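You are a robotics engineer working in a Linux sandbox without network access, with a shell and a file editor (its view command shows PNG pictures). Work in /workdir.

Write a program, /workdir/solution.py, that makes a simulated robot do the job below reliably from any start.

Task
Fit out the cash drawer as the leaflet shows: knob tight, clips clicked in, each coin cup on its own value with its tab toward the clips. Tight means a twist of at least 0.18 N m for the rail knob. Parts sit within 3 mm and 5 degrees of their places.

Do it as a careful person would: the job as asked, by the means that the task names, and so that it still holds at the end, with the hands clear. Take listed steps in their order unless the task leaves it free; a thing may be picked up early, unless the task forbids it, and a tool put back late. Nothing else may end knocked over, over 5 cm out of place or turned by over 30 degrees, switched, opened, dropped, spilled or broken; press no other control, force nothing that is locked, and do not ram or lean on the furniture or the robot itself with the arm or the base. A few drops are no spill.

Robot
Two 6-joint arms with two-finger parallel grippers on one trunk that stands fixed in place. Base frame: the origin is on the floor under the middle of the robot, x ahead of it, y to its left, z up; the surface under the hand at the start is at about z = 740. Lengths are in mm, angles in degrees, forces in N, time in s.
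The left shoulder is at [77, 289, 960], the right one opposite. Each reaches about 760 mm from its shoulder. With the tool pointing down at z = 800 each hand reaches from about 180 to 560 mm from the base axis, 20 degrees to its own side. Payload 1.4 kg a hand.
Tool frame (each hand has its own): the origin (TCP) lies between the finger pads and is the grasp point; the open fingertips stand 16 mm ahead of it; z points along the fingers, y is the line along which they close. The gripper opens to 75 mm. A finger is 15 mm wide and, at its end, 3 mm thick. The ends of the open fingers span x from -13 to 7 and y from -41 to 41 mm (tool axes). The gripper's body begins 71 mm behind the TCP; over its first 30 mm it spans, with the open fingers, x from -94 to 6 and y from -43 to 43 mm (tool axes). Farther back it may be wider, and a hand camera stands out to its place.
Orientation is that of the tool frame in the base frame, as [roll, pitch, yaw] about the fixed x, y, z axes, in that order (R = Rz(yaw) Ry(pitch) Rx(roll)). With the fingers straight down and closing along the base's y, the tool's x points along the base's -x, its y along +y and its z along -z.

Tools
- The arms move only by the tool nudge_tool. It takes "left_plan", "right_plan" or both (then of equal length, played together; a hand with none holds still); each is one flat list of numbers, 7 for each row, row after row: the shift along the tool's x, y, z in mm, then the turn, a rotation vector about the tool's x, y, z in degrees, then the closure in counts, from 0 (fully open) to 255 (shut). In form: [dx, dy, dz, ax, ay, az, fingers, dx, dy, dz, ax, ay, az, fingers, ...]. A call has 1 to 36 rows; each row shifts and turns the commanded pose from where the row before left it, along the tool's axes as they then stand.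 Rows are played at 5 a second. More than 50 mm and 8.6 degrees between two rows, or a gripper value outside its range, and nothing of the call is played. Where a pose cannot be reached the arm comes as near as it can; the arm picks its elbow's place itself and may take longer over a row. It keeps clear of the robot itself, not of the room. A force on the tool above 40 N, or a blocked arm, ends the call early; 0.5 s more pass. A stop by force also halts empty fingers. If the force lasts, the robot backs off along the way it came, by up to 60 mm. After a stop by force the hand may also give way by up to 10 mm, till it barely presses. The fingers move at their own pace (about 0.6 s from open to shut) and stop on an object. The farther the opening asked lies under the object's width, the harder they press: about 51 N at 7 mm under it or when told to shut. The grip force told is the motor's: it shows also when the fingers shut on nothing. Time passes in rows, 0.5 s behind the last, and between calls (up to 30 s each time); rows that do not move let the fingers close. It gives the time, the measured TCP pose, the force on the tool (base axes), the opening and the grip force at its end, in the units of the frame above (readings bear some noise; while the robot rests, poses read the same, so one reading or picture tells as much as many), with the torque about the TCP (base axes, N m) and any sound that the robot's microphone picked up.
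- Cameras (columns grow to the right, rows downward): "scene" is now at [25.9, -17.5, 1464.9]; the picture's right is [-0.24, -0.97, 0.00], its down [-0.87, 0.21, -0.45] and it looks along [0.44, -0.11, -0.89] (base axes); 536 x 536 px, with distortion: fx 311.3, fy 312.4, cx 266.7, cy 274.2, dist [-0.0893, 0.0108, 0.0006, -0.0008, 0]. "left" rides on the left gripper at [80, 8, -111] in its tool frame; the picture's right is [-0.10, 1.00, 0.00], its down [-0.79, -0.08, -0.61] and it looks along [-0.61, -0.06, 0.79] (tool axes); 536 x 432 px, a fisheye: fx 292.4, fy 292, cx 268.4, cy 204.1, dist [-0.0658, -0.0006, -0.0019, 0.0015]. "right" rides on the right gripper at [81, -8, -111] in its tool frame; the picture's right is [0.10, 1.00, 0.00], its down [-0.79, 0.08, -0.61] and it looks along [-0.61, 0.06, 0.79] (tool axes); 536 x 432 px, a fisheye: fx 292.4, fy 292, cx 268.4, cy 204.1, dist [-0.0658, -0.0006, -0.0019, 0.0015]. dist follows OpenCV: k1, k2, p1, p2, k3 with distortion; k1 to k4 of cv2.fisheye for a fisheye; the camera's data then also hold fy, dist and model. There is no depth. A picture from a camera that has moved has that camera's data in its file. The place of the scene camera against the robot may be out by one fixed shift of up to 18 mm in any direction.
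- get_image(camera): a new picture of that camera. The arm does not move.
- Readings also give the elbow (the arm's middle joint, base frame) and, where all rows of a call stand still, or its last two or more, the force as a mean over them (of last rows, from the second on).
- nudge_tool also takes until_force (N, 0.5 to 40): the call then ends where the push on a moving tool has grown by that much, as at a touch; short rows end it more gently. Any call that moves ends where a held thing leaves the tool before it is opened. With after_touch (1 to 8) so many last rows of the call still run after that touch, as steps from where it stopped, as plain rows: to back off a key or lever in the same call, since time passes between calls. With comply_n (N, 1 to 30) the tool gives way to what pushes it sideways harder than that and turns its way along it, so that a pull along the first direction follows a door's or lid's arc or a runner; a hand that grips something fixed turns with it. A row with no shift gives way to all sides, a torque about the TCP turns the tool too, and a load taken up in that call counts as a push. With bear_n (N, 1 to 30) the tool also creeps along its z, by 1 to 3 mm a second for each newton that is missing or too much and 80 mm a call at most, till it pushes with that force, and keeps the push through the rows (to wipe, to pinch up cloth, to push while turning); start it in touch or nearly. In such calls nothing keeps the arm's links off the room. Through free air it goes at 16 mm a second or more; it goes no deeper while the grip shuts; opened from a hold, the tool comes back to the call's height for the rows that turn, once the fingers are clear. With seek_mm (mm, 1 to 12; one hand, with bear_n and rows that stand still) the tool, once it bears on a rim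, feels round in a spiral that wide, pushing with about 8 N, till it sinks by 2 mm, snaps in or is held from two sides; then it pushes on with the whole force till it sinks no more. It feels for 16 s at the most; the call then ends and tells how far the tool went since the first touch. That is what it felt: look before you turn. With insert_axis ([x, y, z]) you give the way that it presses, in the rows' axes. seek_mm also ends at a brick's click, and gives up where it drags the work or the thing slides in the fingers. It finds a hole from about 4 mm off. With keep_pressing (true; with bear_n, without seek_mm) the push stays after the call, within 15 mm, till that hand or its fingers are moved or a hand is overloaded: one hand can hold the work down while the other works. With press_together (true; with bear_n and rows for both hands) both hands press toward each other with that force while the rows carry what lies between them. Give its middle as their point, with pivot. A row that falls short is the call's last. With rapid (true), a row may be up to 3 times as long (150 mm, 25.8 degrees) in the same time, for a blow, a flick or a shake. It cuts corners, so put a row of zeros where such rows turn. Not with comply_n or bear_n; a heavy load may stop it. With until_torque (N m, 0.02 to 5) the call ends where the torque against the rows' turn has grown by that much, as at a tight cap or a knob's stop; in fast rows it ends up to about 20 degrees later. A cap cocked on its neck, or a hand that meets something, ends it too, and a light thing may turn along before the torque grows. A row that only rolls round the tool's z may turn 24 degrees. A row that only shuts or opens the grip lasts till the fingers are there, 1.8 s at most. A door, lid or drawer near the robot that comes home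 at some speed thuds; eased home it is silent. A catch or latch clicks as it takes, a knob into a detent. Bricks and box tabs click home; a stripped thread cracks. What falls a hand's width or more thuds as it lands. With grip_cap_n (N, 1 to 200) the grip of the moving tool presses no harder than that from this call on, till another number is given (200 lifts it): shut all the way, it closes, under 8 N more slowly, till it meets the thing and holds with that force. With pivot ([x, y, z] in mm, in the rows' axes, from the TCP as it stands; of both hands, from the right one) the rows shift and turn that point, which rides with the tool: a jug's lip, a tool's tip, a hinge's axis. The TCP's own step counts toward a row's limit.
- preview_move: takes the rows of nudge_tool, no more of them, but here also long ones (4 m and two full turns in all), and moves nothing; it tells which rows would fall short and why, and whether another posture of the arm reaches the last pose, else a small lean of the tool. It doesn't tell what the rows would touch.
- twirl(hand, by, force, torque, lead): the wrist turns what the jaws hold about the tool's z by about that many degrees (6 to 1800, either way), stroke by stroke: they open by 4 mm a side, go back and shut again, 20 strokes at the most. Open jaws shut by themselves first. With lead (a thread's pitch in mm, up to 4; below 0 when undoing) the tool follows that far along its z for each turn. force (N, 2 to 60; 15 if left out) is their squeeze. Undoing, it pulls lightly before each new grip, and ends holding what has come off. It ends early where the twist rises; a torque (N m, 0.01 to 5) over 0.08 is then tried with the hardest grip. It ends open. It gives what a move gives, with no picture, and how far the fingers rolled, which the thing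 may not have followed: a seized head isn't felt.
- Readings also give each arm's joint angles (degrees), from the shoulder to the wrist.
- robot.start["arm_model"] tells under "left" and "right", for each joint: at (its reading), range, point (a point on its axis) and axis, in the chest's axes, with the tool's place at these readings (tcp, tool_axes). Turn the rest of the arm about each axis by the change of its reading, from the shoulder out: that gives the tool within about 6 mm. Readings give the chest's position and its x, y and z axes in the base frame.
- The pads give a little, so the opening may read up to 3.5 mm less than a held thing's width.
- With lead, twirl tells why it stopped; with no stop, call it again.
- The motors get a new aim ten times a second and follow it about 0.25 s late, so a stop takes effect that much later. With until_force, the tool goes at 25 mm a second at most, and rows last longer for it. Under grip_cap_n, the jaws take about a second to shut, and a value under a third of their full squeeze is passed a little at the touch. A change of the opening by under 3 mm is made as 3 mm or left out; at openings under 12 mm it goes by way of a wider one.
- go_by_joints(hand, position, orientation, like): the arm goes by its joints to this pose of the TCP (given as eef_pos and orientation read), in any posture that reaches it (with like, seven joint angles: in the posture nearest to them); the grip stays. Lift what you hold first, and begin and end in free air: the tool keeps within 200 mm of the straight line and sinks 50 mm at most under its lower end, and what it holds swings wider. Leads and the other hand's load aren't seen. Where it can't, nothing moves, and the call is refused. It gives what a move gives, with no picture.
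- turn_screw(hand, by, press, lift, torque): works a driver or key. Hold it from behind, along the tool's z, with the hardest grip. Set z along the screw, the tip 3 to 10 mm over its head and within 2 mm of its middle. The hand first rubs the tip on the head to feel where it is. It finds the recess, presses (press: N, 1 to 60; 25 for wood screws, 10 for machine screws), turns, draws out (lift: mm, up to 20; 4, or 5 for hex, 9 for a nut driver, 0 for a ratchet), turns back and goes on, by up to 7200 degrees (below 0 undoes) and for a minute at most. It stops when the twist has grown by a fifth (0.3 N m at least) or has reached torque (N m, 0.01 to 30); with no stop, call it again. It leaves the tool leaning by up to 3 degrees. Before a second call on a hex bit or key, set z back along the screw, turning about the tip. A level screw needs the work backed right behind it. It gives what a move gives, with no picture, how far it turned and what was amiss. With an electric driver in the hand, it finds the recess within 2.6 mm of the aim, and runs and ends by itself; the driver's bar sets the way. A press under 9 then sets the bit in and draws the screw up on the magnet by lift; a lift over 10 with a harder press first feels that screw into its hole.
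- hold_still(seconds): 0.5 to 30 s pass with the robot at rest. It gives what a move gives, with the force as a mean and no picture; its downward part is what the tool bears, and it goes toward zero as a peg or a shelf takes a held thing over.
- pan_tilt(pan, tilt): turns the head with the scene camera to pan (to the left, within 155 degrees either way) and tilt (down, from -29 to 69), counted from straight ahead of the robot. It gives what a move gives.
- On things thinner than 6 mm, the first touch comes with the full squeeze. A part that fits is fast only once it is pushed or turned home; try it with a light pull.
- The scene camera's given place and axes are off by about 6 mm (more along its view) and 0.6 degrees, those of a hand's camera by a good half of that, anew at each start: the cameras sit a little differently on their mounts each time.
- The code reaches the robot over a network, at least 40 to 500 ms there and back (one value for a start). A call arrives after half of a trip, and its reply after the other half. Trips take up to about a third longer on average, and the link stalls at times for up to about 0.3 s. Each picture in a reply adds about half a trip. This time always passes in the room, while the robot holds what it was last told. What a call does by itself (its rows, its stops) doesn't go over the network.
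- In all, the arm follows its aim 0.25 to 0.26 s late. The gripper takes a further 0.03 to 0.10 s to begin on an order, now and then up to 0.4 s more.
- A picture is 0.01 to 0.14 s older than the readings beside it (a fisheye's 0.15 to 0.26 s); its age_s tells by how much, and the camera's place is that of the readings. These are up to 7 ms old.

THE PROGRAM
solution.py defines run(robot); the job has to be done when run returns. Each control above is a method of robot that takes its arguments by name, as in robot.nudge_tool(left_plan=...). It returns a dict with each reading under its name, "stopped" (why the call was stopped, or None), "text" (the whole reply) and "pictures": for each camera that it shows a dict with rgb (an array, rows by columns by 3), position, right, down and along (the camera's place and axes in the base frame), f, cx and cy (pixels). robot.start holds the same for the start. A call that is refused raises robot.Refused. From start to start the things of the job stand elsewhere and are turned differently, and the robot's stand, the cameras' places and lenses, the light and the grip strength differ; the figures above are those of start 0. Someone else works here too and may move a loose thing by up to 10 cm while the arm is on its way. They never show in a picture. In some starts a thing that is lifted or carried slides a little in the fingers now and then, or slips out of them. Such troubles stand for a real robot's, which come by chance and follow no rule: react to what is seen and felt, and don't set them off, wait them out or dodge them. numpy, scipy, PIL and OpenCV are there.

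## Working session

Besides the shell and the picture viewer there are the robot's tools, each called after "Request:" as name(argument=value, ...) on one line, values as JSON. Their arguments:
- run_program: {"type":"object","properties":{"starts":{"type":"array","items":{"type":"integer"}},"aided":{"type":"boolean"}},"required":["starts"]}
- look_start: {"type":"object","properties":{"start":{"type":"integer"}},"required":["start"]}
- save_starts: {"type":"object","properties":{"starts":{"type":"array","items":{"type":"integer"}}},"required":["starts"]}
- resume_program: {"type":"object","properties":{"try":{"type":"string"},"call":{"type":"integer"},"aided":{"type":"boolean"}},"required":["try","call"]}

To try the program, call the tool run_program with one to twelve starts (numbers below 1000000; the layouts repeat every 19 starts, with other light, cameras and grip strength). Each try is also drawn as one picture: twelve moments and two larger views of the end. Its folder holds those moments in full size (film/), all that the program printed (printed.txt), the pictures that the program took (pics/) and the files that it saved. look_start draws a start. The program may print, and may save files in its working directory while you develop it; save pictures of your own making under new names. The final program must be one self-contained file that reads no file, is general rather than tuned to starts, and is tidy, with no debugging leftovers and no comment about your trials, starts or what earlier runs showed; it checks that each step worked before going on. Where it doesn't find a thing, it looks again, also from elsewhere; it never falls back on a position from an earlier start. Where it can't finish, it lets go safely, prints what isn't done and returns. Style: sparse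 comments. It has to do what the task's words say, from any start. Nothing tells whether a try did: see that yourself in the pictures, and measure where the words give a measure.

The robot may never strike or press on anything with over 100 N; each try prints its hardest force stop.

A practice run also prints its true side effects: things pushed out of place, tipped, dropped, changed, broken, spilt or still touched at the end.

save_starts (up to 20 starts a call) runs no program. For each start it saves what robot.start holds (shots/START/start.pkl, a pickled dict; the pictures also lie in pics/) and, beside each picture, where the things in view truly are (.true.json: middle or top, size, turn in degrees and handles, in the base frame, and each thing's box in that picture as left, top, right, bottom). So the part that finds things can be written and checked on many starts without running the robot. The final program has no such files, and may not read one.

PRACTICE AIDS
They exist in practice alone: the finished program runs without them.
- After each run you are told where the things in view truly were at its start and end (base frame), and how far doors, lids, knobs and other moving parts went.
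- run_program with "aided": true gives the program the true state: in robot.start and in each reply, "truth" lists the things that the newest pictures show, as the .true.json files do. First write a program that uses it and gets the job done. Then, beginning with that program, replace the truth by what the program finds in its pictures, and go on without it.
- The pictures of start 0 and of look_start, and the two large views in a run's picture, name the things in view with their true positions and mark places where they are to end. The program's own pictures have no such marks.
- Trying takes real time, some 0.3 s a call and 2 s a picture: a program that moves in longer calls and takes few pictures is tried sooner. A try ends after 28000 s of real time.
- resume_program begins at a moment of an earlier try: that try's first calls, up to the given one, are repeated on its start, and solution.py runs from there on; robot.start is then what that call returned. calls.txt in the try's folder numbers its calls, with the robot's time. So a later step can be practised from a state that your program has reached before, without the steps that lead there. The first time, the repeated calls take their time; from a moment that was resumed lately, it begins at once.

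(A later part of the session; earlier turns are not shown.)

```bash
cd /workdir && cat dev/s1.py dev/s2.py
```

```text
def aligned(part, T, like):
    """Of the poses in which the part looks the same, the one nearest to like."""
    if part.kind == "knob":
        x = like[:3, 0] @ T[:3, :3]
        return T @ pose(R=rz(heading(x)))
    twins = [T]
    if part.turns == 180:
        flips = (rz(180), rx(180), ry(180))
        twins += [T @ pose(part.model.middle - R @ part.model.middle, R) for R in flips]
    return min(twins, key=lambda U: gap_between(U, like)[1])


def reach(arm, W, way, backs):
    """Goes in to W by steps, each of which makes up for what the last one lacked."""
    for back in backs:
        U = shifted(W, way * back)
        for _ in range(3):
            stopped, miss = arm.glide(U), arm.miss(U)
            log("approach", back, miss, arm.force)  #D
            lag = -miss[:3] @ way
            if stopped or lag > 10 or lag > 2.5 and arm.force[2] > 8:
                raise Trouble("the fingers met something")
            if np.abs(miss[:3] @ W[:3, :3] * (1, 0.6, 1)).max() < (1.5 if not back else 0):
                break
            arm.correct(U, 0.9 if back else 0.7)
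            if back and np.abs(miss[:3]).max() < 3.5:
                break


def take(cell, thing, hold):
    """Closes the fingers on the thing, unless a last look shows that the hold no longer suits."""
    arm = hold.arm
    cell.other(arm).park()
    above = arm.above(hold.W, hold.way, 42)
    arm.travel(above, hold.gap)
    arm.correct(above, 0.6)
    view = arm.look()
    hidden = appearance(view, thing.part, thing.T, cell.seen(thing, arm))[2] < 0.3
    seen, thing.sure = hidden or cell.review(view, arm, thing), False
    if not seen:
        raise Trouble("it is not in sight")
    thing.T = aligned(thing.part, thing.T, hold.T)
    W = thing.T @ hold.G
    if hold.rough:
        W = shifted(hold.W, apply(W, 12 * Z) - apply(hold.W, 12 * Z))
    far, turn = gap_between(W, hold.W)[0], gap_between(thing.T, hold.T)[1]
    log("take", far, turn, clearance(hand_at(W, hold.gap), cell.standing(thing), 2))  #D
    if far > 8 or turn > 8 or slack(arm.posture.joints(W)) < 1 or clearance(hand_at(W, hold.gap), cell.standing(thing), 2) < -0.5:
        thing.sure = True
        return False
    try:
        reach(arm, W, hold.way, (13, 0))
        arm.close(thing, hold)
    except Trouble:
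        arm.withdraw(hold.way)
        raise
    thing.sure = True
    return True


def hand_over(cell, leg):
    """One hand holds the thing up, and the other, led by its camera, takes it."""
    giver, taker, hold = leg.take.arm, leg.put.arm, leg.put
    thing = giver.held
    taker.park()
    giver.travel(leg.meeting @ leg.take.G)
    T = giver.W @ giver.grip
    taker.travel(leg.meeting @ hold.G @ pose((0, 0, -50)), min(75, hold.width + 18))
    try:
        for back, size in ((22, 2.2), (0, 1)):
            view = taker.look()
            giver.check_hold()
            others = cell.seen(thing, taker)
            found = Sighting(view, thing.part, T, others, spread(2 * size, 2.2 * size))
            found = track(view, thing.part, found.T, others)
            log("passed", found, "change", (inv(T) @ found.T)[:3, 3], rotvec((inv(T) @ found.T)[:3, :3]))  #D
            if found.score < 0.5:
                raise Trouble("the other hand can't make it out")
            thing.T = T = aligned(thing.part, found.T, T)
            giver.grip, W = inv(giver.W) @ T, T @ hold.G
            if clearance(hand_at(W, taker.gap), hand_at(giver.W, giver.gap), 3) < 2:
                raise Trouble("it has turned in the fingers")
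            reach(taker, W, -W[:3, 2], (back,) if back else (11, 0))
        taker.close(thing, hold)
    except Trouble:
        taker.withdraw(-taker.W[:3, 2], 50)
        raise
    giver.held = None
    giver.play([giver.aim], [min(75, giver.width + 14)])
    giver.withdraw(-giver.W[:3, 2], 50)
    giver.park()


def inspect(cell, arm, view):
    """Makes sure that the thing is still held, and finds out if it has slid in the fingers."""
    thing, W = arm.held, arm.W
    arm.check_hold()
    others, T, pads = cell.seen(thing, arm), W @ arm.grip, apply(W, (0, 0, 8))
    root = in_axes(W[:3, :3], spread((0.5, 0.4, 0.5), (0.9, 0.5, 0.4)))
    tight = Sighting(view, thing.part, T, others, root, pads)
    score, best = max(0.4, tight.score + 0.06), twist(root @ tight.fit.tempered(15)[0], pads) @ T if tight.score > 0.4 else T
    log("held", tight, "change", (inv(T) @ best)[:3, 3], rotvec((inv(T) @ best)[:3, :3]))  #D
    trials = [(0, 1.5)] + [(turn, 5) for turn in (0, 15, -15, 30, -30, 50, -50)]
    for k, (turn, askew) in enumerate(trials if thing.part is not DIVIDER else ()):
        if k and score > 0.62:
            break
        root = in_axes(W[:3, :3], spread((3, 0.6, 3), (askew, 5, askew)))
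        wide = Sighting(view, thing.part, twist(np.r_[0, 0, 0, W[:3, 1] * turn], pads) @ T, others, root, pads)
        if wide.score > score + 0.03 * bool(k):
            score, best = wide.score, wide.T
            log("SLID", wide, "change", (inv(T) @ best)[:3, 3], rotvec((inv(T) @ best)[:3, :3]))  #D
    thing.T = aligned(thing.part, best, T)
    arm.grip = inv(W) @ thing.T


def inspect_from_side(cell, arm):
    """The other hand's camera sees what the own one, which looks along the pads, can't."""
    thing, W, other = arm.held, arm.W, cell.other(arm)
    thing.T = T = W @ arm.grip
    side = unit(W[:3, 1] * np.sign(W[1, 1] * other.side) + 0.6 * Z)
    try:
        view = cell.look_at(thing.centre, [other], (), cell.fixed[1:2], side, thing=thing)[1]
    except Trouble:
        return
    arm.check_hold()
    for size in (1, 2.5):
        root = in_axes(W[:3, :3], spread((3 * size, 0.5, 3 * size), (0.4, 4 * size, 0.4)))
        sighting = Sighting(view, thing.part, T, cell.seen(thing, other), root, apply(W, (0, 0, 8)))
        log("side", sighting, "change", (inv(T) @ sighting.T)[:3, 3], rotvec((inv(T) @ sighting.T)[:3, :3]))  #D
        if sighting.score > SURE:
            found = aligned(thing.part, sighting.T, T)
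            thing.T = found if max(gap_between(found, T)) > 3 else blend(T, found, 0.5)
            arm.grip = inv(W) @ thing.T
            return


BEND = 0.22
SHIFT_X, SHIFT_Y, SHIFT_Z, ROLL, PITCH, YAW = np.eye(6)


class Guide:
    """Leads a held thing down to its goal. place is the shift and turn by which it is to be off the goal,
    point is the point of the thing, counted from the goal's origin, whose height is meant."""

    def __init__(self, cell, arm, goal):
        self.cell, self.arm, self.goal, self.place, self.point = cell, arm, goal, np.zeros(6), np.zeros(3)

    def at(self, h):
        h -= (rot(self.place[3:]) @ self.point)[2]
        return twist(self.place + h * SHIFT_Z, self.goal[:3, 3]) @ self.goal @ inv(self.arm.grip)

    def offset(self, beyond=0):
        point = self.goal[:3, 3] + self.point + beyond
        return apply(self.arm.W @ self.arm.grip @ inv(self.goal), point) - point

    @property
    def load(self):
        """The upward force on the hand, beyond what friction in the joints feigns."""
        return max(0.0, self.arm.force[2] - 2.5)

    def go(self, *heights, pace=10.0):
        """Gives the height reached. A loaded arm bends more than its joints tell."""
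        stopped = self.arm.play([self.arm.order(self.at(h)) for h in heights], None, pace)
        log("go %.1f" % heights[-1], self.place[[0, 1, 4, 5]], "is", self.offset(), "F", self.arm.force, "M", self.arm.torque * 10, "gap", self.arm.gap)  #D
        self.arm.check_hold()
        if stopped:
            raise Trouble(stopped)
        return self.offset()[2] + BEND * self.load

    def hover(self, h):
        """Comes to rest at this height, led by the cameras."""
        arm = self.arm
        arm.travel(arm.above(self.at(h), Z, 14))
        for rise in (7, 0):
            inspect(self.cell, arm, arm.look(self.cell.fixed[1:2]))
            if rise and arm.held.part is DIVIDER:
                inspect_from_side(self.cell, arm)
            self.go(h + rise)
            arm.correct(self.at(h + rise), 0.9 if rise else 0.6)

    def has_slid(self):
        before = self.offset()
        inspect(self.cell, self.arm, self.arm.look([]))
        return np.linalg.norm(self.offset() - before) > 1.2

    def peck(self, rim, along_x=SHIFT_X, along_y=SHIFT_Y, play=0.6, tries=30, sunk=2.8, lift=4.0, depth=6.0, broad=False, beyond=0):
        """Lowers the point on the rim of its hole, each time where the hole most likely is, till it sinks.

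        along_x and along_y are the changes of place that move the point by a millimetre that way, or None.
        Of a broad thing, the torque tells which side has met the rim."""
        arm, free = self.arm, np.array([along_x is not None, along_y is not None])
        moves = np.array([way for way in (along_x, along_y) if way is not None])
        spots = np.stack(np.meshgrid(*[np.arange(-4.5, 4.6, 0.25)] * len(moves)), -1).reshape(-1, len(moves))
        sight = (arm.W @ arm.mount)[:2, 2][free]
        prior = (1 + ((spots ** 2).sum(1) - 0.5 * (spots @ sight) ** 2) / 2.2) ** -2.0
        odds, aim = prior, np.zeros(len(moves))
        for count in range(1, tries + 1):
            h = self.go(rim + lift, rim + lift, rim - 1, rim - depth)
            if h > rim - sunk and self.load < 1.5:
                arm.trim[2] = max(-8, arm.trim[2] - 2)
                h = self.go(rim - depth - 1)
            if h < rim - sunk:
                return
            if h > rim + 4 and self.load < 1:
                raise Trouble("the arm can't get down there")
            landed = self.offset(beyond)[:2][free]
            odds = odds * (1 - 0.9 * np.exp(-((spots - landed) ** 2).sum(1) / (2 * play ** 2)))
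            if broad and self.load > 1.5:
                touch = arm.W[1, 3] - self.goal[1, 3] + 1000 * arm.torque[0] / arm.force[2]
                odds = odds * (1 - 0.55 * np.tanh(touch / 25) * np.tanh(2 * (spots[:, -1] - landed[-1])))
            arm.trim[2] += min(2, max(0, self.load - 2.2 * depth) / 3)
            if count % 8 == 0:
                self.go(rim + lift)
                odds = prior if self.has_slid() else odds
            target = spots[odds.argmax()]
            self.place = self.place + (target - aim + 0.6 * np.clip(aim - landed, -3, 3)) @ moves
            aim = target
        raise Trouble("it does not go in")


def enter_socket(guide):
    guide.hover(12.5)
    guide.peck(8.3 + RAIL_TOP - guide.goal[2, 3])


def set_down(guide):
    if guide.goal[2, 3] > RAIL_TOP:
        enter_socket(guide)
    else:
        guide.hover(14)
        guide.go(4, -2.5)


def let_go(arm, gap, way):
    thing = arm.held
    thing.T, arm.held = arm.W @ arm.grip, None
    arm.play([arm.aim], [gap])
    arm.withdraw(way)


def put_away(cell, arm):
    """Lowers what the hand holds, as it hangs, onto the nearest free place or else onto what is below, and lets go."""
    thing, W, others = arm.held, arm.W, cell.obstacles(arm)
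    low, centre = lowest(arm.bodies(W)), apply(W @ arm.grip, thing.part.model.middle) * (1, 1, 0)
    free = (U for place in sorted(PLACES, key=lambda p: np.linalg.norm(p - centre)) for U in [shifted(W, place - centre - Z * low)]
            if apply(arm.posture.from_base, place)[0] > 290 and slack(arm.posture.joints(U)) > 2
            and arm.deck_room(U, 40) > 25 and clearance(arm.bodies(shifted(U, Z * 6)), others, 5) >= 5)
    try:
        U = next(free, None)
        if U is None:
            U = next(U for down in range(0, 400, 3) for U in [shifted(W, -Z * down)] if clearance(arm.bodies(U), others, 2) < 2)
        arm.travel(arm.above(U, Z, 15))
        arm.glide(U, None, 8)
    finally:
        if arm.held:
            let_go(arm, min(75, arm.gap + 14), Z)
        thing.sure = False


def seat_divider(guide):
    """Dips the rear end and slides it into its slot up to the ledge, then feels for the front slot and levels out."""
    guide.place, guide.point = -6.5 * SHIFT_X + 2.5 * PITCH, 62 * X
    guide.hover(43)
    guide.peck(38.7, None, SHIFT_Y, 0.7, 12)
    guide.place[:2] += (3.5, 0) - guide.offset()[:2]
    for step in (0, 2.5, 2.5, -5, -2.5, -2.5, -2.5, 7.5, 5, 2.5):
        guide.place[1] += step
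        guide.go(32, pace=1.5)
        if guide.offset()[0] > -1.7:
            break
    if guide.offset()[0] < -3:
        raise Trouble("it does not find the rear slot")
    guide.goal = shifted(guide.goal, Y * 0.8 * guide.offset()[1])
    guide.place[1] = guide.offset()[1]
    guide.point = -62 * X
    guide.peck(32.6, None, 0.5 * SHIFT_Y - math.degrees(1 / 124) * YAW, 0.7, 12, lift=3, depth=5)
    guide.place[4], guide.point = 0, np.zeros(3)
    guide.place[0] -= 2
    for h in (19, 8, -3):
        if guide.go(h) > h + 6 and guide.go(h + 9, h - 3) > h + 6:
            raise Trouble("it sticks in the slots")


def seat_rail(guide):
    """Threads the rail on the stud, then turns it till it drops on the pegs. Fingers that reach below it let go early."""
    early = guide.goal[2, 3] - LEDGE
    guide.goal = shifted(guide.goal, -Z * early)
    guide.hover(24)
    guide.peck(19.8)
    guide.peck(8.5, -math.degrees(1 / 141) * YAW, None, 1.0, 12, beyond=141 * Y)
    guide.go(early - 2)
    return guide.goal


def press(cell, arm, W):
    """Presses down from W, ever harder, and tells whether that brought a click. It ends with a light load."""
    clicks, start, down = cell.clicks, arm.W[2, 3], 3.0
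    while down < 42:
        before = arm.force[2]
        stopped = arm.glide(shifted(W, -Z * down), None, 5)
        log("press", down, "F", arm.force, "sunk", start - arm.W[2, 3], "gap", arm.gap)  #D
        if stopped or cell.clicks > clicks or arm.force[2] > 32 or start - arm.W[2, 3] - BEND * arm.force[2] > 9:
            break
        down += 2.5 if arm.force[2] - before > 8 or np.linalg.norm(arm.force) > 22 else 4.5
    arm.play([blend(arm.aim, arm.reading, 0.85)] * 2, None, 8)
    return cell.clicks > clicks


def seat_clip(guide):
    """Puts the peg in its socket and presses till it clicks."""
    clicks = guide.cell.clicks
    enter_socket(guide)
    if guide.cell.clicks == clicks:
        press(guide.cell, guide.arm, guide.at(-2))
    guide.arm.held.fast = guide.cell.clicks > clicks


def press_clip(cell, clip):
    """Presses a clip that has not clicked home with the shut fingertips."""
    top, others = apply(clip.T, (0, 0, 17.4)), cell.standing(clip)
    turns = np.array([hand_down(yaw, tilt) for yaw in range(-90, 91, 15) for tilt in range(0, 53, 6)])
    poses = np.array([pose(top - R @ (np.clip(-25 * R[2, 0], -6, 5), 0, 16), R) for R in turns])
    costs = np.array([strain(arm, poses, 30) for arm in cell.arms])
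    for a, k in zip(*np.unravel_index(np.argsort(costs, axis=None), costs.shape)):
        if np.isfinite(costs[a, k]) and clearance(hand_at(poses[k], 0), others, 4) >= 4:
            arm, W = cell.arms[a], poses[k]
            cell.other(arm).park()
            arm.travel(arm.above(W, Z, 30), 0)
            arm.look()
            try:
                reach(arm, shifted(W, Z * 5), Z, (10, 0))
                clip.fast = press(cell, arm, W)
            finally:
                arm.withdraw(Z)
            return


def seat_cup(guide):
    """Keeps off the walls till it is between them, then slides down along them and feels for the gap between the ribs."""
    x, y = guide.goal[:2, 3]
    wall, side = (1 if x > -78 else -1) * SHIFT_X, np.sign(y) * (abs(y) > 75) * SHIFT_Y
    guide.place = off = -2 * wall - 0.7 * side
    guide.hover(46)
    for h, share in ((36, 1), (27, x > -78), (19, 0)):
        guide.place = off * share
        reached = guide.go(h)
        if reached > h + 2.5 and guide.load > 3:
            guide.peck(reached, play=1.5, tries=8, depth=5)
        else:
            guide.arm.correct(guide.at(h), 0.7)
    guide.place = 4 * wall + 2 * side
    try:
        guide.peck(8.2, None, SHIFT_Y, 0.7, 10, sunk=2.5, depth=4.5, broad=True)
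    except Trouble:
        guide.place = np.zeros(6)
        guide.peck(8.2, play=0.7, tries=20, sunk=2.5, depth=4.5, broad=True)
    middle = 0.5 * (guide.offset()[:2] - 2.3 * (wall + side)[:2])
    for _ in range(3):
        if np.abs(guide.offset()[:2] - middle).max() > 0.6:
            guide.place[:2] += np.clip(middle - guide.offset()[:2], -3, 3)
            guide.go(1)
    guide.go(-1.5)


def best_stroke(cell, shunned):
    """The arm, and the hand's poses along a long and easy clockwise stroke that it can give the knob on its stud."""
    found, others = [], cell.standing(cell.knob)
    turns = np.array([pose((RAIL_X, 0, RAIL_TOP), rz(-a)) for a in np.arange(0, 560, 8)])
    for arm in cell.arms:
        for tilt in np.arange(-30, 61, 7.5):
            R = hand_down(0, tilt)
            W = turns @ pose((0, 0, 19.5) - 10 * R[:, 2], R)
            q = np.array([arm.posture.joints(shifted(W, Z * up)) for up in (-6, 12)])
            fine = (slack(q).min(0) > 3) & (np.abs(np.diff(q[0], axis=0, prepend=q[0, :1])).max(1) < 25)
            costs = np.maximum(0, 44 - q[1, :, 2]) ** 2 / 15 + np.maximum(0, q[0, :, 3] - 68) ** 2 / 25 - 0.05 * slack(q).min(0)
            costs += 6 * sum(other is arm and np.abs(q[0] - bad).max(1) < 12 for other, bad in shunned)
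            for run in (20, 17, 14, 12, 10, 8, 6, 4):
                found += [(tilt ** 2 / 400 + costs[k:k + run].max() - 14 * math.log(run), arm, W[k:k + run])
                          for k in range(len(W) - run) if fine[k:k + run].all()]
    for _, arm, W in sorted(found, key=lambda f: f[0])[:400]:
        if all(clearance(hand_at(U, 38), others, 3) >= 3 for U in W[::-2]):
            return arm, W
    raise Trouble("no hand can turn it")


def seat_knob(guide):
    guide.hover(14)
    guide.peck(10.7, play=1.0, sunk=2.0)
    return shifted(guide.goal, Z * 6.7)


def knob_height(cell, arm):
    """How far the knob stands above the rail."""
    knob = cell.knob
    T = pose((RAIL_X, 0, knob.T[2, 3]))
    sighting = Sighting(arm.look(cell.fixed[1:2]), KNOB, T, cell.seen(knob, arm), spread((0.5, 0.5, 2.5), 0.5))
    log("knob", sighting)  #D
    if sighting.score < SURE:
        knob.sure = False
        raise Trouble("it is not on the stud")
    knob.T = pose(sighting.T[:3, 3])
    return knob.T[2, 3] - RAIL_TOP


def turn_knob(arm, path, drag):
    """One stroke and back. Gives the steps made and, where the knob stopped it, the twist beyond the joints' drag."""
    if np.linalg.norm(arm.miss(path[0])[:3]) > 4.5:
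        log("anchor", arm.miss(path[0]))  #D
        arm.anchor()
        arm.glide(path[0])
    arm.play([arm.aim], [0])
    if not 19 < arm.gap < 29:
        raise Trouble("the fingers missed it")
    stopped, most = arm.play([arm.order(W) for W in path[1:]], until_torque=0.45), 0.0
    at = int(np.argmin([gap_between(W, arm.W)[1] for W in path]))
    if stopped and "torque" not in stopped:
        raise Trouble(stopped)
    if not stopped:
        drag.append(arm.torque[2])
    while stopped and at + 1 < len(path) and most < 0.36:
        at += 1
        arm.glide(path[at])
        most = max(most, arm.torque[2] - np.median(drag))
    log("stroke", at, "most %.2f" % most, arm.torque[2], arm.gap, arm.miss(path[at]))  #D
    if stopped:
        arm.play([arm.reading])
    arm.play([arm.aim], [40])
    if stopped := arm.play([arm.order(W) for W in path[at::-2] + path[:1] * 2], None, 45, 17, rapid=True):
        raise Trouble(stopped)
    return at, most


def tighten(cell, shunned):
    """Turns the knob stroke by stroke till it is down on the rail and resists with about twice the twist asked."""
    arm, stroke = best_stroke(cell, shunned)
    log("STROKE", arm.name, len(stroke), arm.posture.joints(stroke[0]), arm.posture.joints(stroke[-1]))  #D
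    shunned.append((arm, arm.posture.joints(stroke[0])))
    cell.other(arm).park()
    arm.travel(arm.above(shifted(stroke[0], Z * 6), Z, 35), 40)
    try:
        h, drag, checked, turned = knob_height(cell, arm), [0.08], [], 0
        reach(arm, shifted(stroke[0], Z * h), Z, (15, 0))
        while len(checked) < 20:
            arm.trim = np.zeros(6)
            at, most = turn_knob(arm, [shifted(W, Z * max(0, h - 0.5 - turned / 360)) for W in stroke], drag)
            turned += 8 * at
            if most or turned > 450 or at < 2:
                h, turned = knob_height(cell, arm), 0
                checked.append(h)
                if h < 2.8 and most > (0.36 if len(checked) < 14 else 0.24):
                    return
                if h > 2.8 and len(checked) > 3 and h > checked[-4] - 0.5:
                    break
        raise Trouble("it does not run down its thread")
    finally:
        arm.play([arm.aim], [42])
        arm.withdraw(Z, 35)
```

```bash
cd /workdir && cat dev/s3.py dev/c1.py
```

```text
def sits(cell, view, arm, thing, goal):
    """Updates the thing from a picture, and tells whether it is at its goal."""
    part, others = thing.part, cell.seen(thing, arm)
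    there = Sighting(view, part, goal, others, spread((1.2, 1.2, 0.8), (0.7, 0.7, 1.5)))
    free = track(view, part, there.T, others)
    best = free if free.score > there.score + 0.08 else there
    far, turn = difference(part, best.T, goal)
    log("sits", thing.name, there, free, far, turn)  #D
    thing.T, thing.sure = best.T, best.score > 0.5
    return thing.sure and far < (5 if part is KNOB else 2.7) and turn < 4.5


def fit(cell, thing, goals, seat, fees=0.0, tries=8):
    """Brings the thing to one of the goals, and tells whether it is seen to sit there."""
    shunned, fumbles, blanks = [], 0, 0
    for _ in range(tries):
        arm, leg = cell.holder(thing), None
        try:
            if blanks > 1 or not arm and not cell.find(thing):
                break
            planner = Planner(cell, thing, goals, fees, shunned)
            leg = arm and fumbles in (2, 4) and planner.plan(arm, True) or planner.plan(arm)
            log("PLAN", thing.name, leg)  #D
            if not leg:
                thing.sure, blanks = False, blanks + (not arm)
                if arm:
                    put_away(cell, arm)
                continue
            if not arm:
                fumbles = 0
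                if not take(cell, thing, leg.take):
                    continue
            if leg.meeting is not None:
                hand_over(cell, leg)
            arm = leg.put.arm
            rest = (seat if leg.final else set_down)(Guide(cell, arm, leg.put.T))
            let_go(arm, leg.put.gap, leg.put.way)
            view, goal = arm.look(), leg.put.T if rest is None else rest
            if leg.final and (sits(cell, view, arm, thing, goal) or thing.fast):
                thing.T, thing.sure, thing.done = goal, True, True
                return True
            thing.sure = cell.spot(view, arm, thing, 1)
        except Trouble as trouble:
            log("TROUBLE", thing.name, trouble)  #D
            fumbles += 1
            if leg and not arm:
                shunned.append(leg.take.W)
            if leg and leg.meeting is not None:
                shunned.append(leg.meeting)
    if arm := cell.holder(thing):
        put_away(cell, arm)
    return False


def fit_dividers(cell):
    for divider in sorted(cell.dividers, key=lambda t: t.centre[1] if t.sure else 1e4):
        taken = [round(t.T[1, 3]) for t in cell.dividers if t.done]
        slots = [y for y in (-75, 0, 75) if y not in taken]
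        if not divider.done:
            fit(cell, divider, [pose((39.6, slots[0], FLOOR), rz(a)) for a in (0, 180)], seat_divider)
    return all(t.done for t in cell.dividers)


def fit_rail(cell):
    return cell.rail.done or fit(cell, cell.rail, [pose((RAIL_X, 0, LEDGE + up), rz(-90)) for up in (0, 4.3)], seat_rail, (0, 0.8))


def fit_knob(cell):
    knob, shunned = cell.knob, []
    for _ in range(4):
        if not knob.fast and (knob.done or fit(cell, knob, [pose((RAIL_X, 0, RAIL_TOP), rz(a)) for a in range(0, 360, 15)], seat_knob)):
            try:
                tighten(cell, shunned)
                knob.fast = True
            except Trouble as trouble:
                log("TROUBLE", trouble)  #D
                knob.done = knob.sure
    return knob.fast


def fit_clips(cell):
    """Clips behind the rail go first, while the way over it is free. Those from the holder go to the farthest socket first,
    so that a nearer one can serve as a stop, but they leave the farthest ones to clips that lie about."""
    def order(clip):
        return (3, 0) if clip.T is None else (1 if clip.at_home else 0 if clip.centre[0] > 150 else 2, clip.centre[1])

    for choosy in (True, False):
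        for clip in sorted(cell.clips, key=order):
            if not clip.done:
                sockets = [T[1, 3] for T in cell.free_sockets(clip)]
                if choosy and clip.at_home:
                    strays = sum(not t.done and order(t)[0] > 1 for t in cell.clips)
                    sockets = [sockets[max(0, len(sockets) - 1 - strays)]]
                fit(cell, clip, [pose((RAIL_X, y, RAIL_TOP)) for y in sockets], seat_clip, np.subtract(sockets, sockets[-1]) / 50)
            if clip.done and not clip.fast:
                press_clip(cell, clip)
    return all(t.done and t.fast for t in cell.clips)


def check(cell):
    """Looks at each fitted part once more, and again from another side at one that seems amiss."""
    doubtful = [thing for thing in cell.things if thing.done]
    for target in ((-70, -75, 20), (50, -75, 30), (-70, 75, 20), (50, 75, 30)):
        arm, view = cell.look_at(target, ranges=(115, 150))
        for thing in [t for t in doubtful if np.linalg.norm(t.centre - target) < 110]:
            goal = thing.T
            if sits(cell, view, arm, thing, goal):
                doubtful.remove(thing)
            thing.T, thing.sure = goal, True
    for thing in doubtful:
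        goal, past, thing.done = thing.T, [], False
        while not thing.done and len(past) < 2:
            thing.T = goal
            arm, view = cell.look_at(thing.centre, None, past, thing=thing)
            past.append(view.T[:3, 3])
            thing.done = sits(cell, view, arm, thing, goal) or thing.fast


def fit_cups(cell):
    for x, paints in CUP_ROWS:
        for paint, y in list(zip(paints, COLUMNS))[::-1] * 2:
            if not cell.cups[paint].done:
                fit(cell, cell.cups[paint], [pose((x, y, FLOOR))], seat_cup)
    check(cell)
    return all(cup.done for cup in cell.cups.values())


def attempt(step, *arguments):
    try:
        return step(*arguments)
    except Exception as trouble:
        print("%s: %s" % (step.__name__, trouble))
        log("TROUBLE", step.__name__, trouble, "" if isinstance(trouble, Trouble) else "CRASH " + traceback.format_exc())  #D


def leave(cell):
    """Lets go of whatever is still held and takes the hands away."""
    for arm in cell.arms:
        if arm.held:
            attempt(put_away, cell, arm)
    for arm in cell.arms * 2:
        if arm.posture and not arm.parked:
            attempt(arm.park)


SURE = 0.55
USUAL = {"divider": (-85, 255, 0), "rail": (0, 400, 0), "knob": (-60, 345, 0), "clip": (180, 200, 0), "cup": (0, -330, 0)}
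SWEEP = np.array([(x, y, 0) for x in (-110, 175) for y in (-470, -280, -90, 90, 280, 470)], float)


class Cell:
    """The robot and what it knows of the station."""

    def __init__(self, robot):
        self.robot, self.arms, self.clicks = robot, [], 0
        self.arms = [Arm(self, "left"), Arm(self, "right")]
        self.fixed, self.trunk, self.scene, self.scene_gain = [(BOARD, HERE), (DRAWER, HERE)], None, None, np.ones(3)
        self.dividers = [Thing(DIVIDER, "divider") for _ in range(3)]
        self.rail, self.knob = Thing(RAIL, "rail"), Thing(KNOB, "knob")
        self.clips = [Thing(CLIP, "clip") for _ in range(4)]
        self.cups = {paint: Thing(part, paint + " cup") for paint, part in CUPS.items()}
        self.things = self.dividers + [self.rail, self.knob] + self.clips + list(self.cups.values())

    def call(self, name, **arguments):
        try:
            reply = getattr(self.robot, name)(**arguments)
        except self.robot.Refused as refusal:
            raise Trouble(refusal) from None
        self.clicks += any("heard" in line and ("snap" in line or "click" in line) for line in reply["text"].splitlines())
        for arm in self.arms if "left_eef_pos" in reply else ():
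            arm.read(reply)
        return reply

    def other(self, arm):
        return self.arms[arm is self.arms[0]]

    def holder(self, thing):
        return next((arm for arm in self.arms if arm.held is thing), None)

    def lying(self, but=None):
        return [t for t in self.things if t is not but and t.T is not None and not self.holder(t)]

    def standing(self, but=None):
        """All but the hands and what they hold."""
        return self.fixed + [self.trunk] + [t.body for t in self.lying(but)]

    def obstacles(self, arm):
        other = self.other(arm)
        return self.standing() + other.bodies(other.W)

    def seen(self, but, arm=None):
        """What a camera can expect to see."""
        bodies = self.fixed + [(DECK, self.trunk[1])] + [t.body for t in self.lying(but) if t.sure]
        for each in self.arms if arm else ():
            if each is arm or not each.parked:
                bodies.append((make_hand(round(each.gap)), each.W))
            if each.held not in (None, but):
                bodies.append((each.held.part.model, each.W @ each.grip))
        return bodies

    def free_sockets(self, but=None):
        return [T for T in SOCKETS if all(gap_between(T, t.T)[0] > 15 for t in self.lying(but) if t.part is CLIP)]

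    def relief(self, but=None):
        return Relief([(BOARD, HERE), (DRAWER, HERE)] + [t.body for t in self.lying(but) if t.done])

    def begin(self):
        for arm in self.arms:
            count = math.ceil(np.abs(arm.rest - arm.q).max() / 5) + 1
            arm.play([forward(arm.side, arm.q + (arm.rest - arm.q) * (i + 1) / count) for i in range(count)])
        for pan, tilt in ((0, 60), (-12, 54), (12, 66)):
            self.call("pan_tilt", pan=pan, tilt=tilt)
            view = View(self.call("get_image", camera="scene")["pictures"]["scene"])
            fit = find_station(view, 754)
            log("station", fit.T[:3, 3], fit.support)  #D
            if fit.support > 0.3:
                break
        else:
            raise Trouble("the drawer is not in sight")
        station = pose((*fit.T[:2, 3], 754), rz(heading(fit.T[:3, 0])))
        self.trunk, self.scene_pose = (TRUNK, inv(station)), inv(fit.T)
        for arm in self.arms:
            arm.posture = Posture(arm.side, station)
        self.overview(view)
        leaflet = find_leaflet(self.scene, self.fixed)
        self.fixed.append((LEAFLET, pose((210, 0, TABLE)) if leaflet is None else leaflet))
        for arm in self.arms:
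            self.warm_up(arm)
            if arm.side > 0:
                self.check_stock(arm)
        for cup in self.cups.values():
            self.glimpse(cup)
        for thing in self.things[::-1]:
            self.find(thing, True)

    def overview(self, view=None):
        if view is None:
            for arm in self.arms:
                arm.park()
            view = View(self.call("get_image", camera="scene")["pictures"]["scene"])
        view.T = self.scene_pose @ view.T
        fit = Fit([(view, [t.body for t in self.lying() if t.sure])], self.fixed[:2], np.zeros(3), spread((4, 4, 1), (0.2, 0.2, 1)))
        view.T = inv(fit.move) @ view.T
        self.scene, self.scene_gain = view, balance(view, self.seen(None), self.scene_gain)

    def viewpoint(self, target, arms, past, side, ranges, thing):
        """An arm and a pose from which its camera has a near and open view of the target, unlike the past ones."""
        found = []
        for arm in arms or self.arms:
            other = self.other(arm)
            ahead, busy = heading(target - apply(arm.posture.base, arm.posture.foot)), other.held is not None
            poses = [pose(target - R @ (28, 0, far), R) for far in ((130, 170, 220) if busy else ranges)
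                     for yaw in range(-120, 121, 30) for pitch in (-15, 0, 12, 25, 38) for roll in (0, 20, -20, 35, -35)
                     for R in [hand_down(ahead + yaw, pitch, roll)]]
            poses = np.array([shifted(W, Z * max(0, 100 - W[2, 3])) for W in poses])
            eyes = (poses @ arm.mount)[:, :3, 3]
            far = np.linalg.norm(eyes - target, axis=1)
            costs = strain(arm, poses) + far / 70 + (5 if busy else 3) * (1 - (eyes - target) @ side / far)
            costs += sum(2 * np.exp(-np.linalg.norm(eyes - eye, axis=1) / 70) for eye in past) + 1.0 * (not other.parked)
            around = target + np.array([(0, 0, 0), (14, 0, 0), (-14, 0, 0), (0, 14, 0), (0, -14, 0)])
            if thing:
                around = np.vstack([around] + [apply(thing.T, hull.mean(0)) for hull in thing.part.hulls[:2]] * 2)
            for k in np.argsort(costs)[:120 if busy else 70]:
                hand = arm.bodies(poses[k], 75)
                if np.isfinite(costs[k]) and clearance(hand, self.standing(), 20) >= 20 and (
                        not busy or clearance(hand, other.bodies(other.W), 50) >= 50):
                    depths = np.linalg.norm(around - eyes[k], axis=1)
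                    bodies = self.seen(thing, arm if busy else None) + [(make_hand(75), poses[k])]
                    hidden = cast(bodies, eyes[k], (around - eyes[k]) / depths[:, None])[0] < depths - (20 if thing else 45)
                    found.append((costs[k] + 3 * hidden.mean(), arm, poses[k]))
        if not found:
            raise Trouble("no place to look from")
        return min(found, key=lambda f: f[0])[1:]

    def look_at(self, target, arms=None, past=(), marks=None, side=Z, ranges=(85, 115, 160), thing=None):
        arm, W = self.viewpoint(np.array(target, float), arms, past, side, ranges, thing)
        if not self.other(arm).held:
            self.other(arm).park()
        arm.travel(W, 75)
        return arm, arm.look(marks)

    def warm_up(self, arm):
        """Learns where the camera sits on the hand and where the hand truly is."""
        self.other(arm).park()
        arm.travel(pose((-95, 330 * arm.side, 135), hand_down(35 * arm.side, -8)), 75)
        good = 0
        for gap in (75, 30, 55, 15):
            if good < 2:
                arm.play([arm.aim], [gap])
                good += arm.calibrate()
        past = []
        for target in ((-60, 150, 20), (40, 230, 20), (0, 100, 20), (-60, 260, 0)):
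            if len(past) < 1 or np.linalg.norm(arm.posture.root[:3]) > 6 and not view.placed:
                view = self.look_at(np.multiply(target, (1, arm.side, 1)), [arm], past)[1]
                past.append(view.T[:3, 3])
        if not view.placed:
            raise Trouble("the %s hand's camera can't make out the drawer" % arm.name)

    def check_stock(self, arm):
        """Looks for the parts that come in holders."""
        stock = [(part.model, T) for part, homes in HOMES.items() for T in homes]
        for target in ((-70, 290, 15), (90, 290, 25)):
            view = self.look_at(target, [arm], (), self.fixed[:2] + stock)[1]
            for part, homes in HOMES.items():
                for home in homes:
                    self.check_home(view, arm, part, home)
        for thing in [self.knob] + self.clips:
            if not thing.sure and not self.spot(view, arm, thing) and thing.part is CLIP:
                break

    def check_home(self, view, arm, part, home):
        alike = [t for t in self.things if t.part is part]
        if all(t.sure for t in alike) or any(t.sure and difference(part, t.T, home)[0] < 10 for t in alike):
            return
        others = self.seen(None, arm) + [(p.model, T) for p, homes in HOMES.items() for T in homes if T is not home]
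        sighting = Sighting(view, part, home, others, spread((1.5, 1, 0.5), (0.7, 0.7, 1)))
        log("home", part.kind, home[:3, 3], sighting)  #D
        if sighting.score > SURE:
            thing = next(t for t in alike if not t.sure)
            thing.T, thing.sure = sighting.T, True

    def spot(self, view, arm, thing, doubt=0):
        """Updates a thing from a hand's picture and tells whether it was seen. The more doubt, the more poses are tried."""
        def stayed(sighting):
            return thing.sure and max(difference(part, sighting.T, thing.T)) < 6

        part, others, relief = thing.part, self.seen(thing, arm), self.relief(thing)
        found = []
        if thing.T is not None:
            found = [grounded(view, track(view, part, thing.T, others), others, relief)]
            log("track", thing.name, found[0])  #D
            if found[0].share < 0.6 and not doubt:
                return False
            if stayed(found[0]) and found[0].fit.seen > 150:
                found[0].score = max(found[0].score, found[0].fit.support + 0.08)
        if not (found and thing.sure) or found[0].score < (0.8 if doubt else 0.65):
            twins = [t.T for t in self.lying(thing) if t.part is part]
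            new = detect(view, part, others, relief, None if thing.T is None else thing.centre, 160, doubt > 1)
            found += [s for s in new if all(difference(part, s.T, T)[0] > 12 for T in twins)][:1]
            log("detect", thing.name, *found)  #D
        best = max(found, key=lambda s: s.rank + 0.07 * stayed(s) - 0.3 * max(0, 0.6 - s.share), default=None)
        if best and best.score > SURE - 0.12 * stayed(best):
            thing.sure = best.fit.seen > 35 or stayed(best)
            thing.note(best.T)
            return thing.sure
        if not best or best.score < 0.35:
            thing.sure = False
        return False

    def review(self, view, arm, thing, doubt=1):
        """Updates the thing and the loose things around it. Tells whether the thing was seen."""
        seen = self.spot(view, arm, thing, doubt)
        for other in self.lying(thing):
            if not other.done and view.inside(view.project(other.centre), 30):
                if np.linalg.norm(other.centre - thing.centre) < (115 if other.sure else 170):
                    self.spot(view, arm, other)
        return seen

    def glimpse(self, thing):
        """Takes the rough place of a thing from the scene camera's last picture."""
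        others = self.fixed + [(DECK, self.trunk[1])] + [t.body for t in self.lying(thing)]
        found = detect(self.scene, thing.part, others, self.relief(thing))[:1]
        log("glimpse", thing.name, *found)  #D
        thing.note(found[0].T if found and found[0].score > 0.3 else None)

    def approach(self, thing):
        """Looks at where the thing is believed to be, from a second side if need be."""
        past = []
        while thing.T is not None and len(past) < 2:
            try:
                arm, view = self.look_at(thing.centre, None, past, thing=thing)
            except Trouble:
                break
            past.append(view.T[:3, 3])
            if self.review(view, arm, thing, len(past)):
                return True
        return False

    def find(self, thing, fresh=False):
        """Tells whether the thing's pose is known, after a search with all cameras if need be."""
        last = np.array(USUAL[thing.part.kind]) if thing.T is None else thing.centre
        if thing.sure or self.approach(thing):
            return True
        if not fresh:
            self.overview()
        self.glimpse(thing)
        if self.approach(thing):
            return True
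        for target in sorted(SWEEP, key=lambda p: np.linalg.norm(p - last)):
            try:
                arm, view = self.look_at(target, ranges=(150, 190))
            except Trouble:
                continue
            for found in detect(view, thing.part, self.seen(thing, arm), self.relief(thing))[:2]:
                log("sweep", thing.name, found)  #D
                thing.note(found.T)
                thing.sure = found.score > 0.7 and found.fit.seen > 100
                if thing.sure or found.score > 0.4 and self.approach(thing):
                    return True
        thing.note(None)
        return False
```

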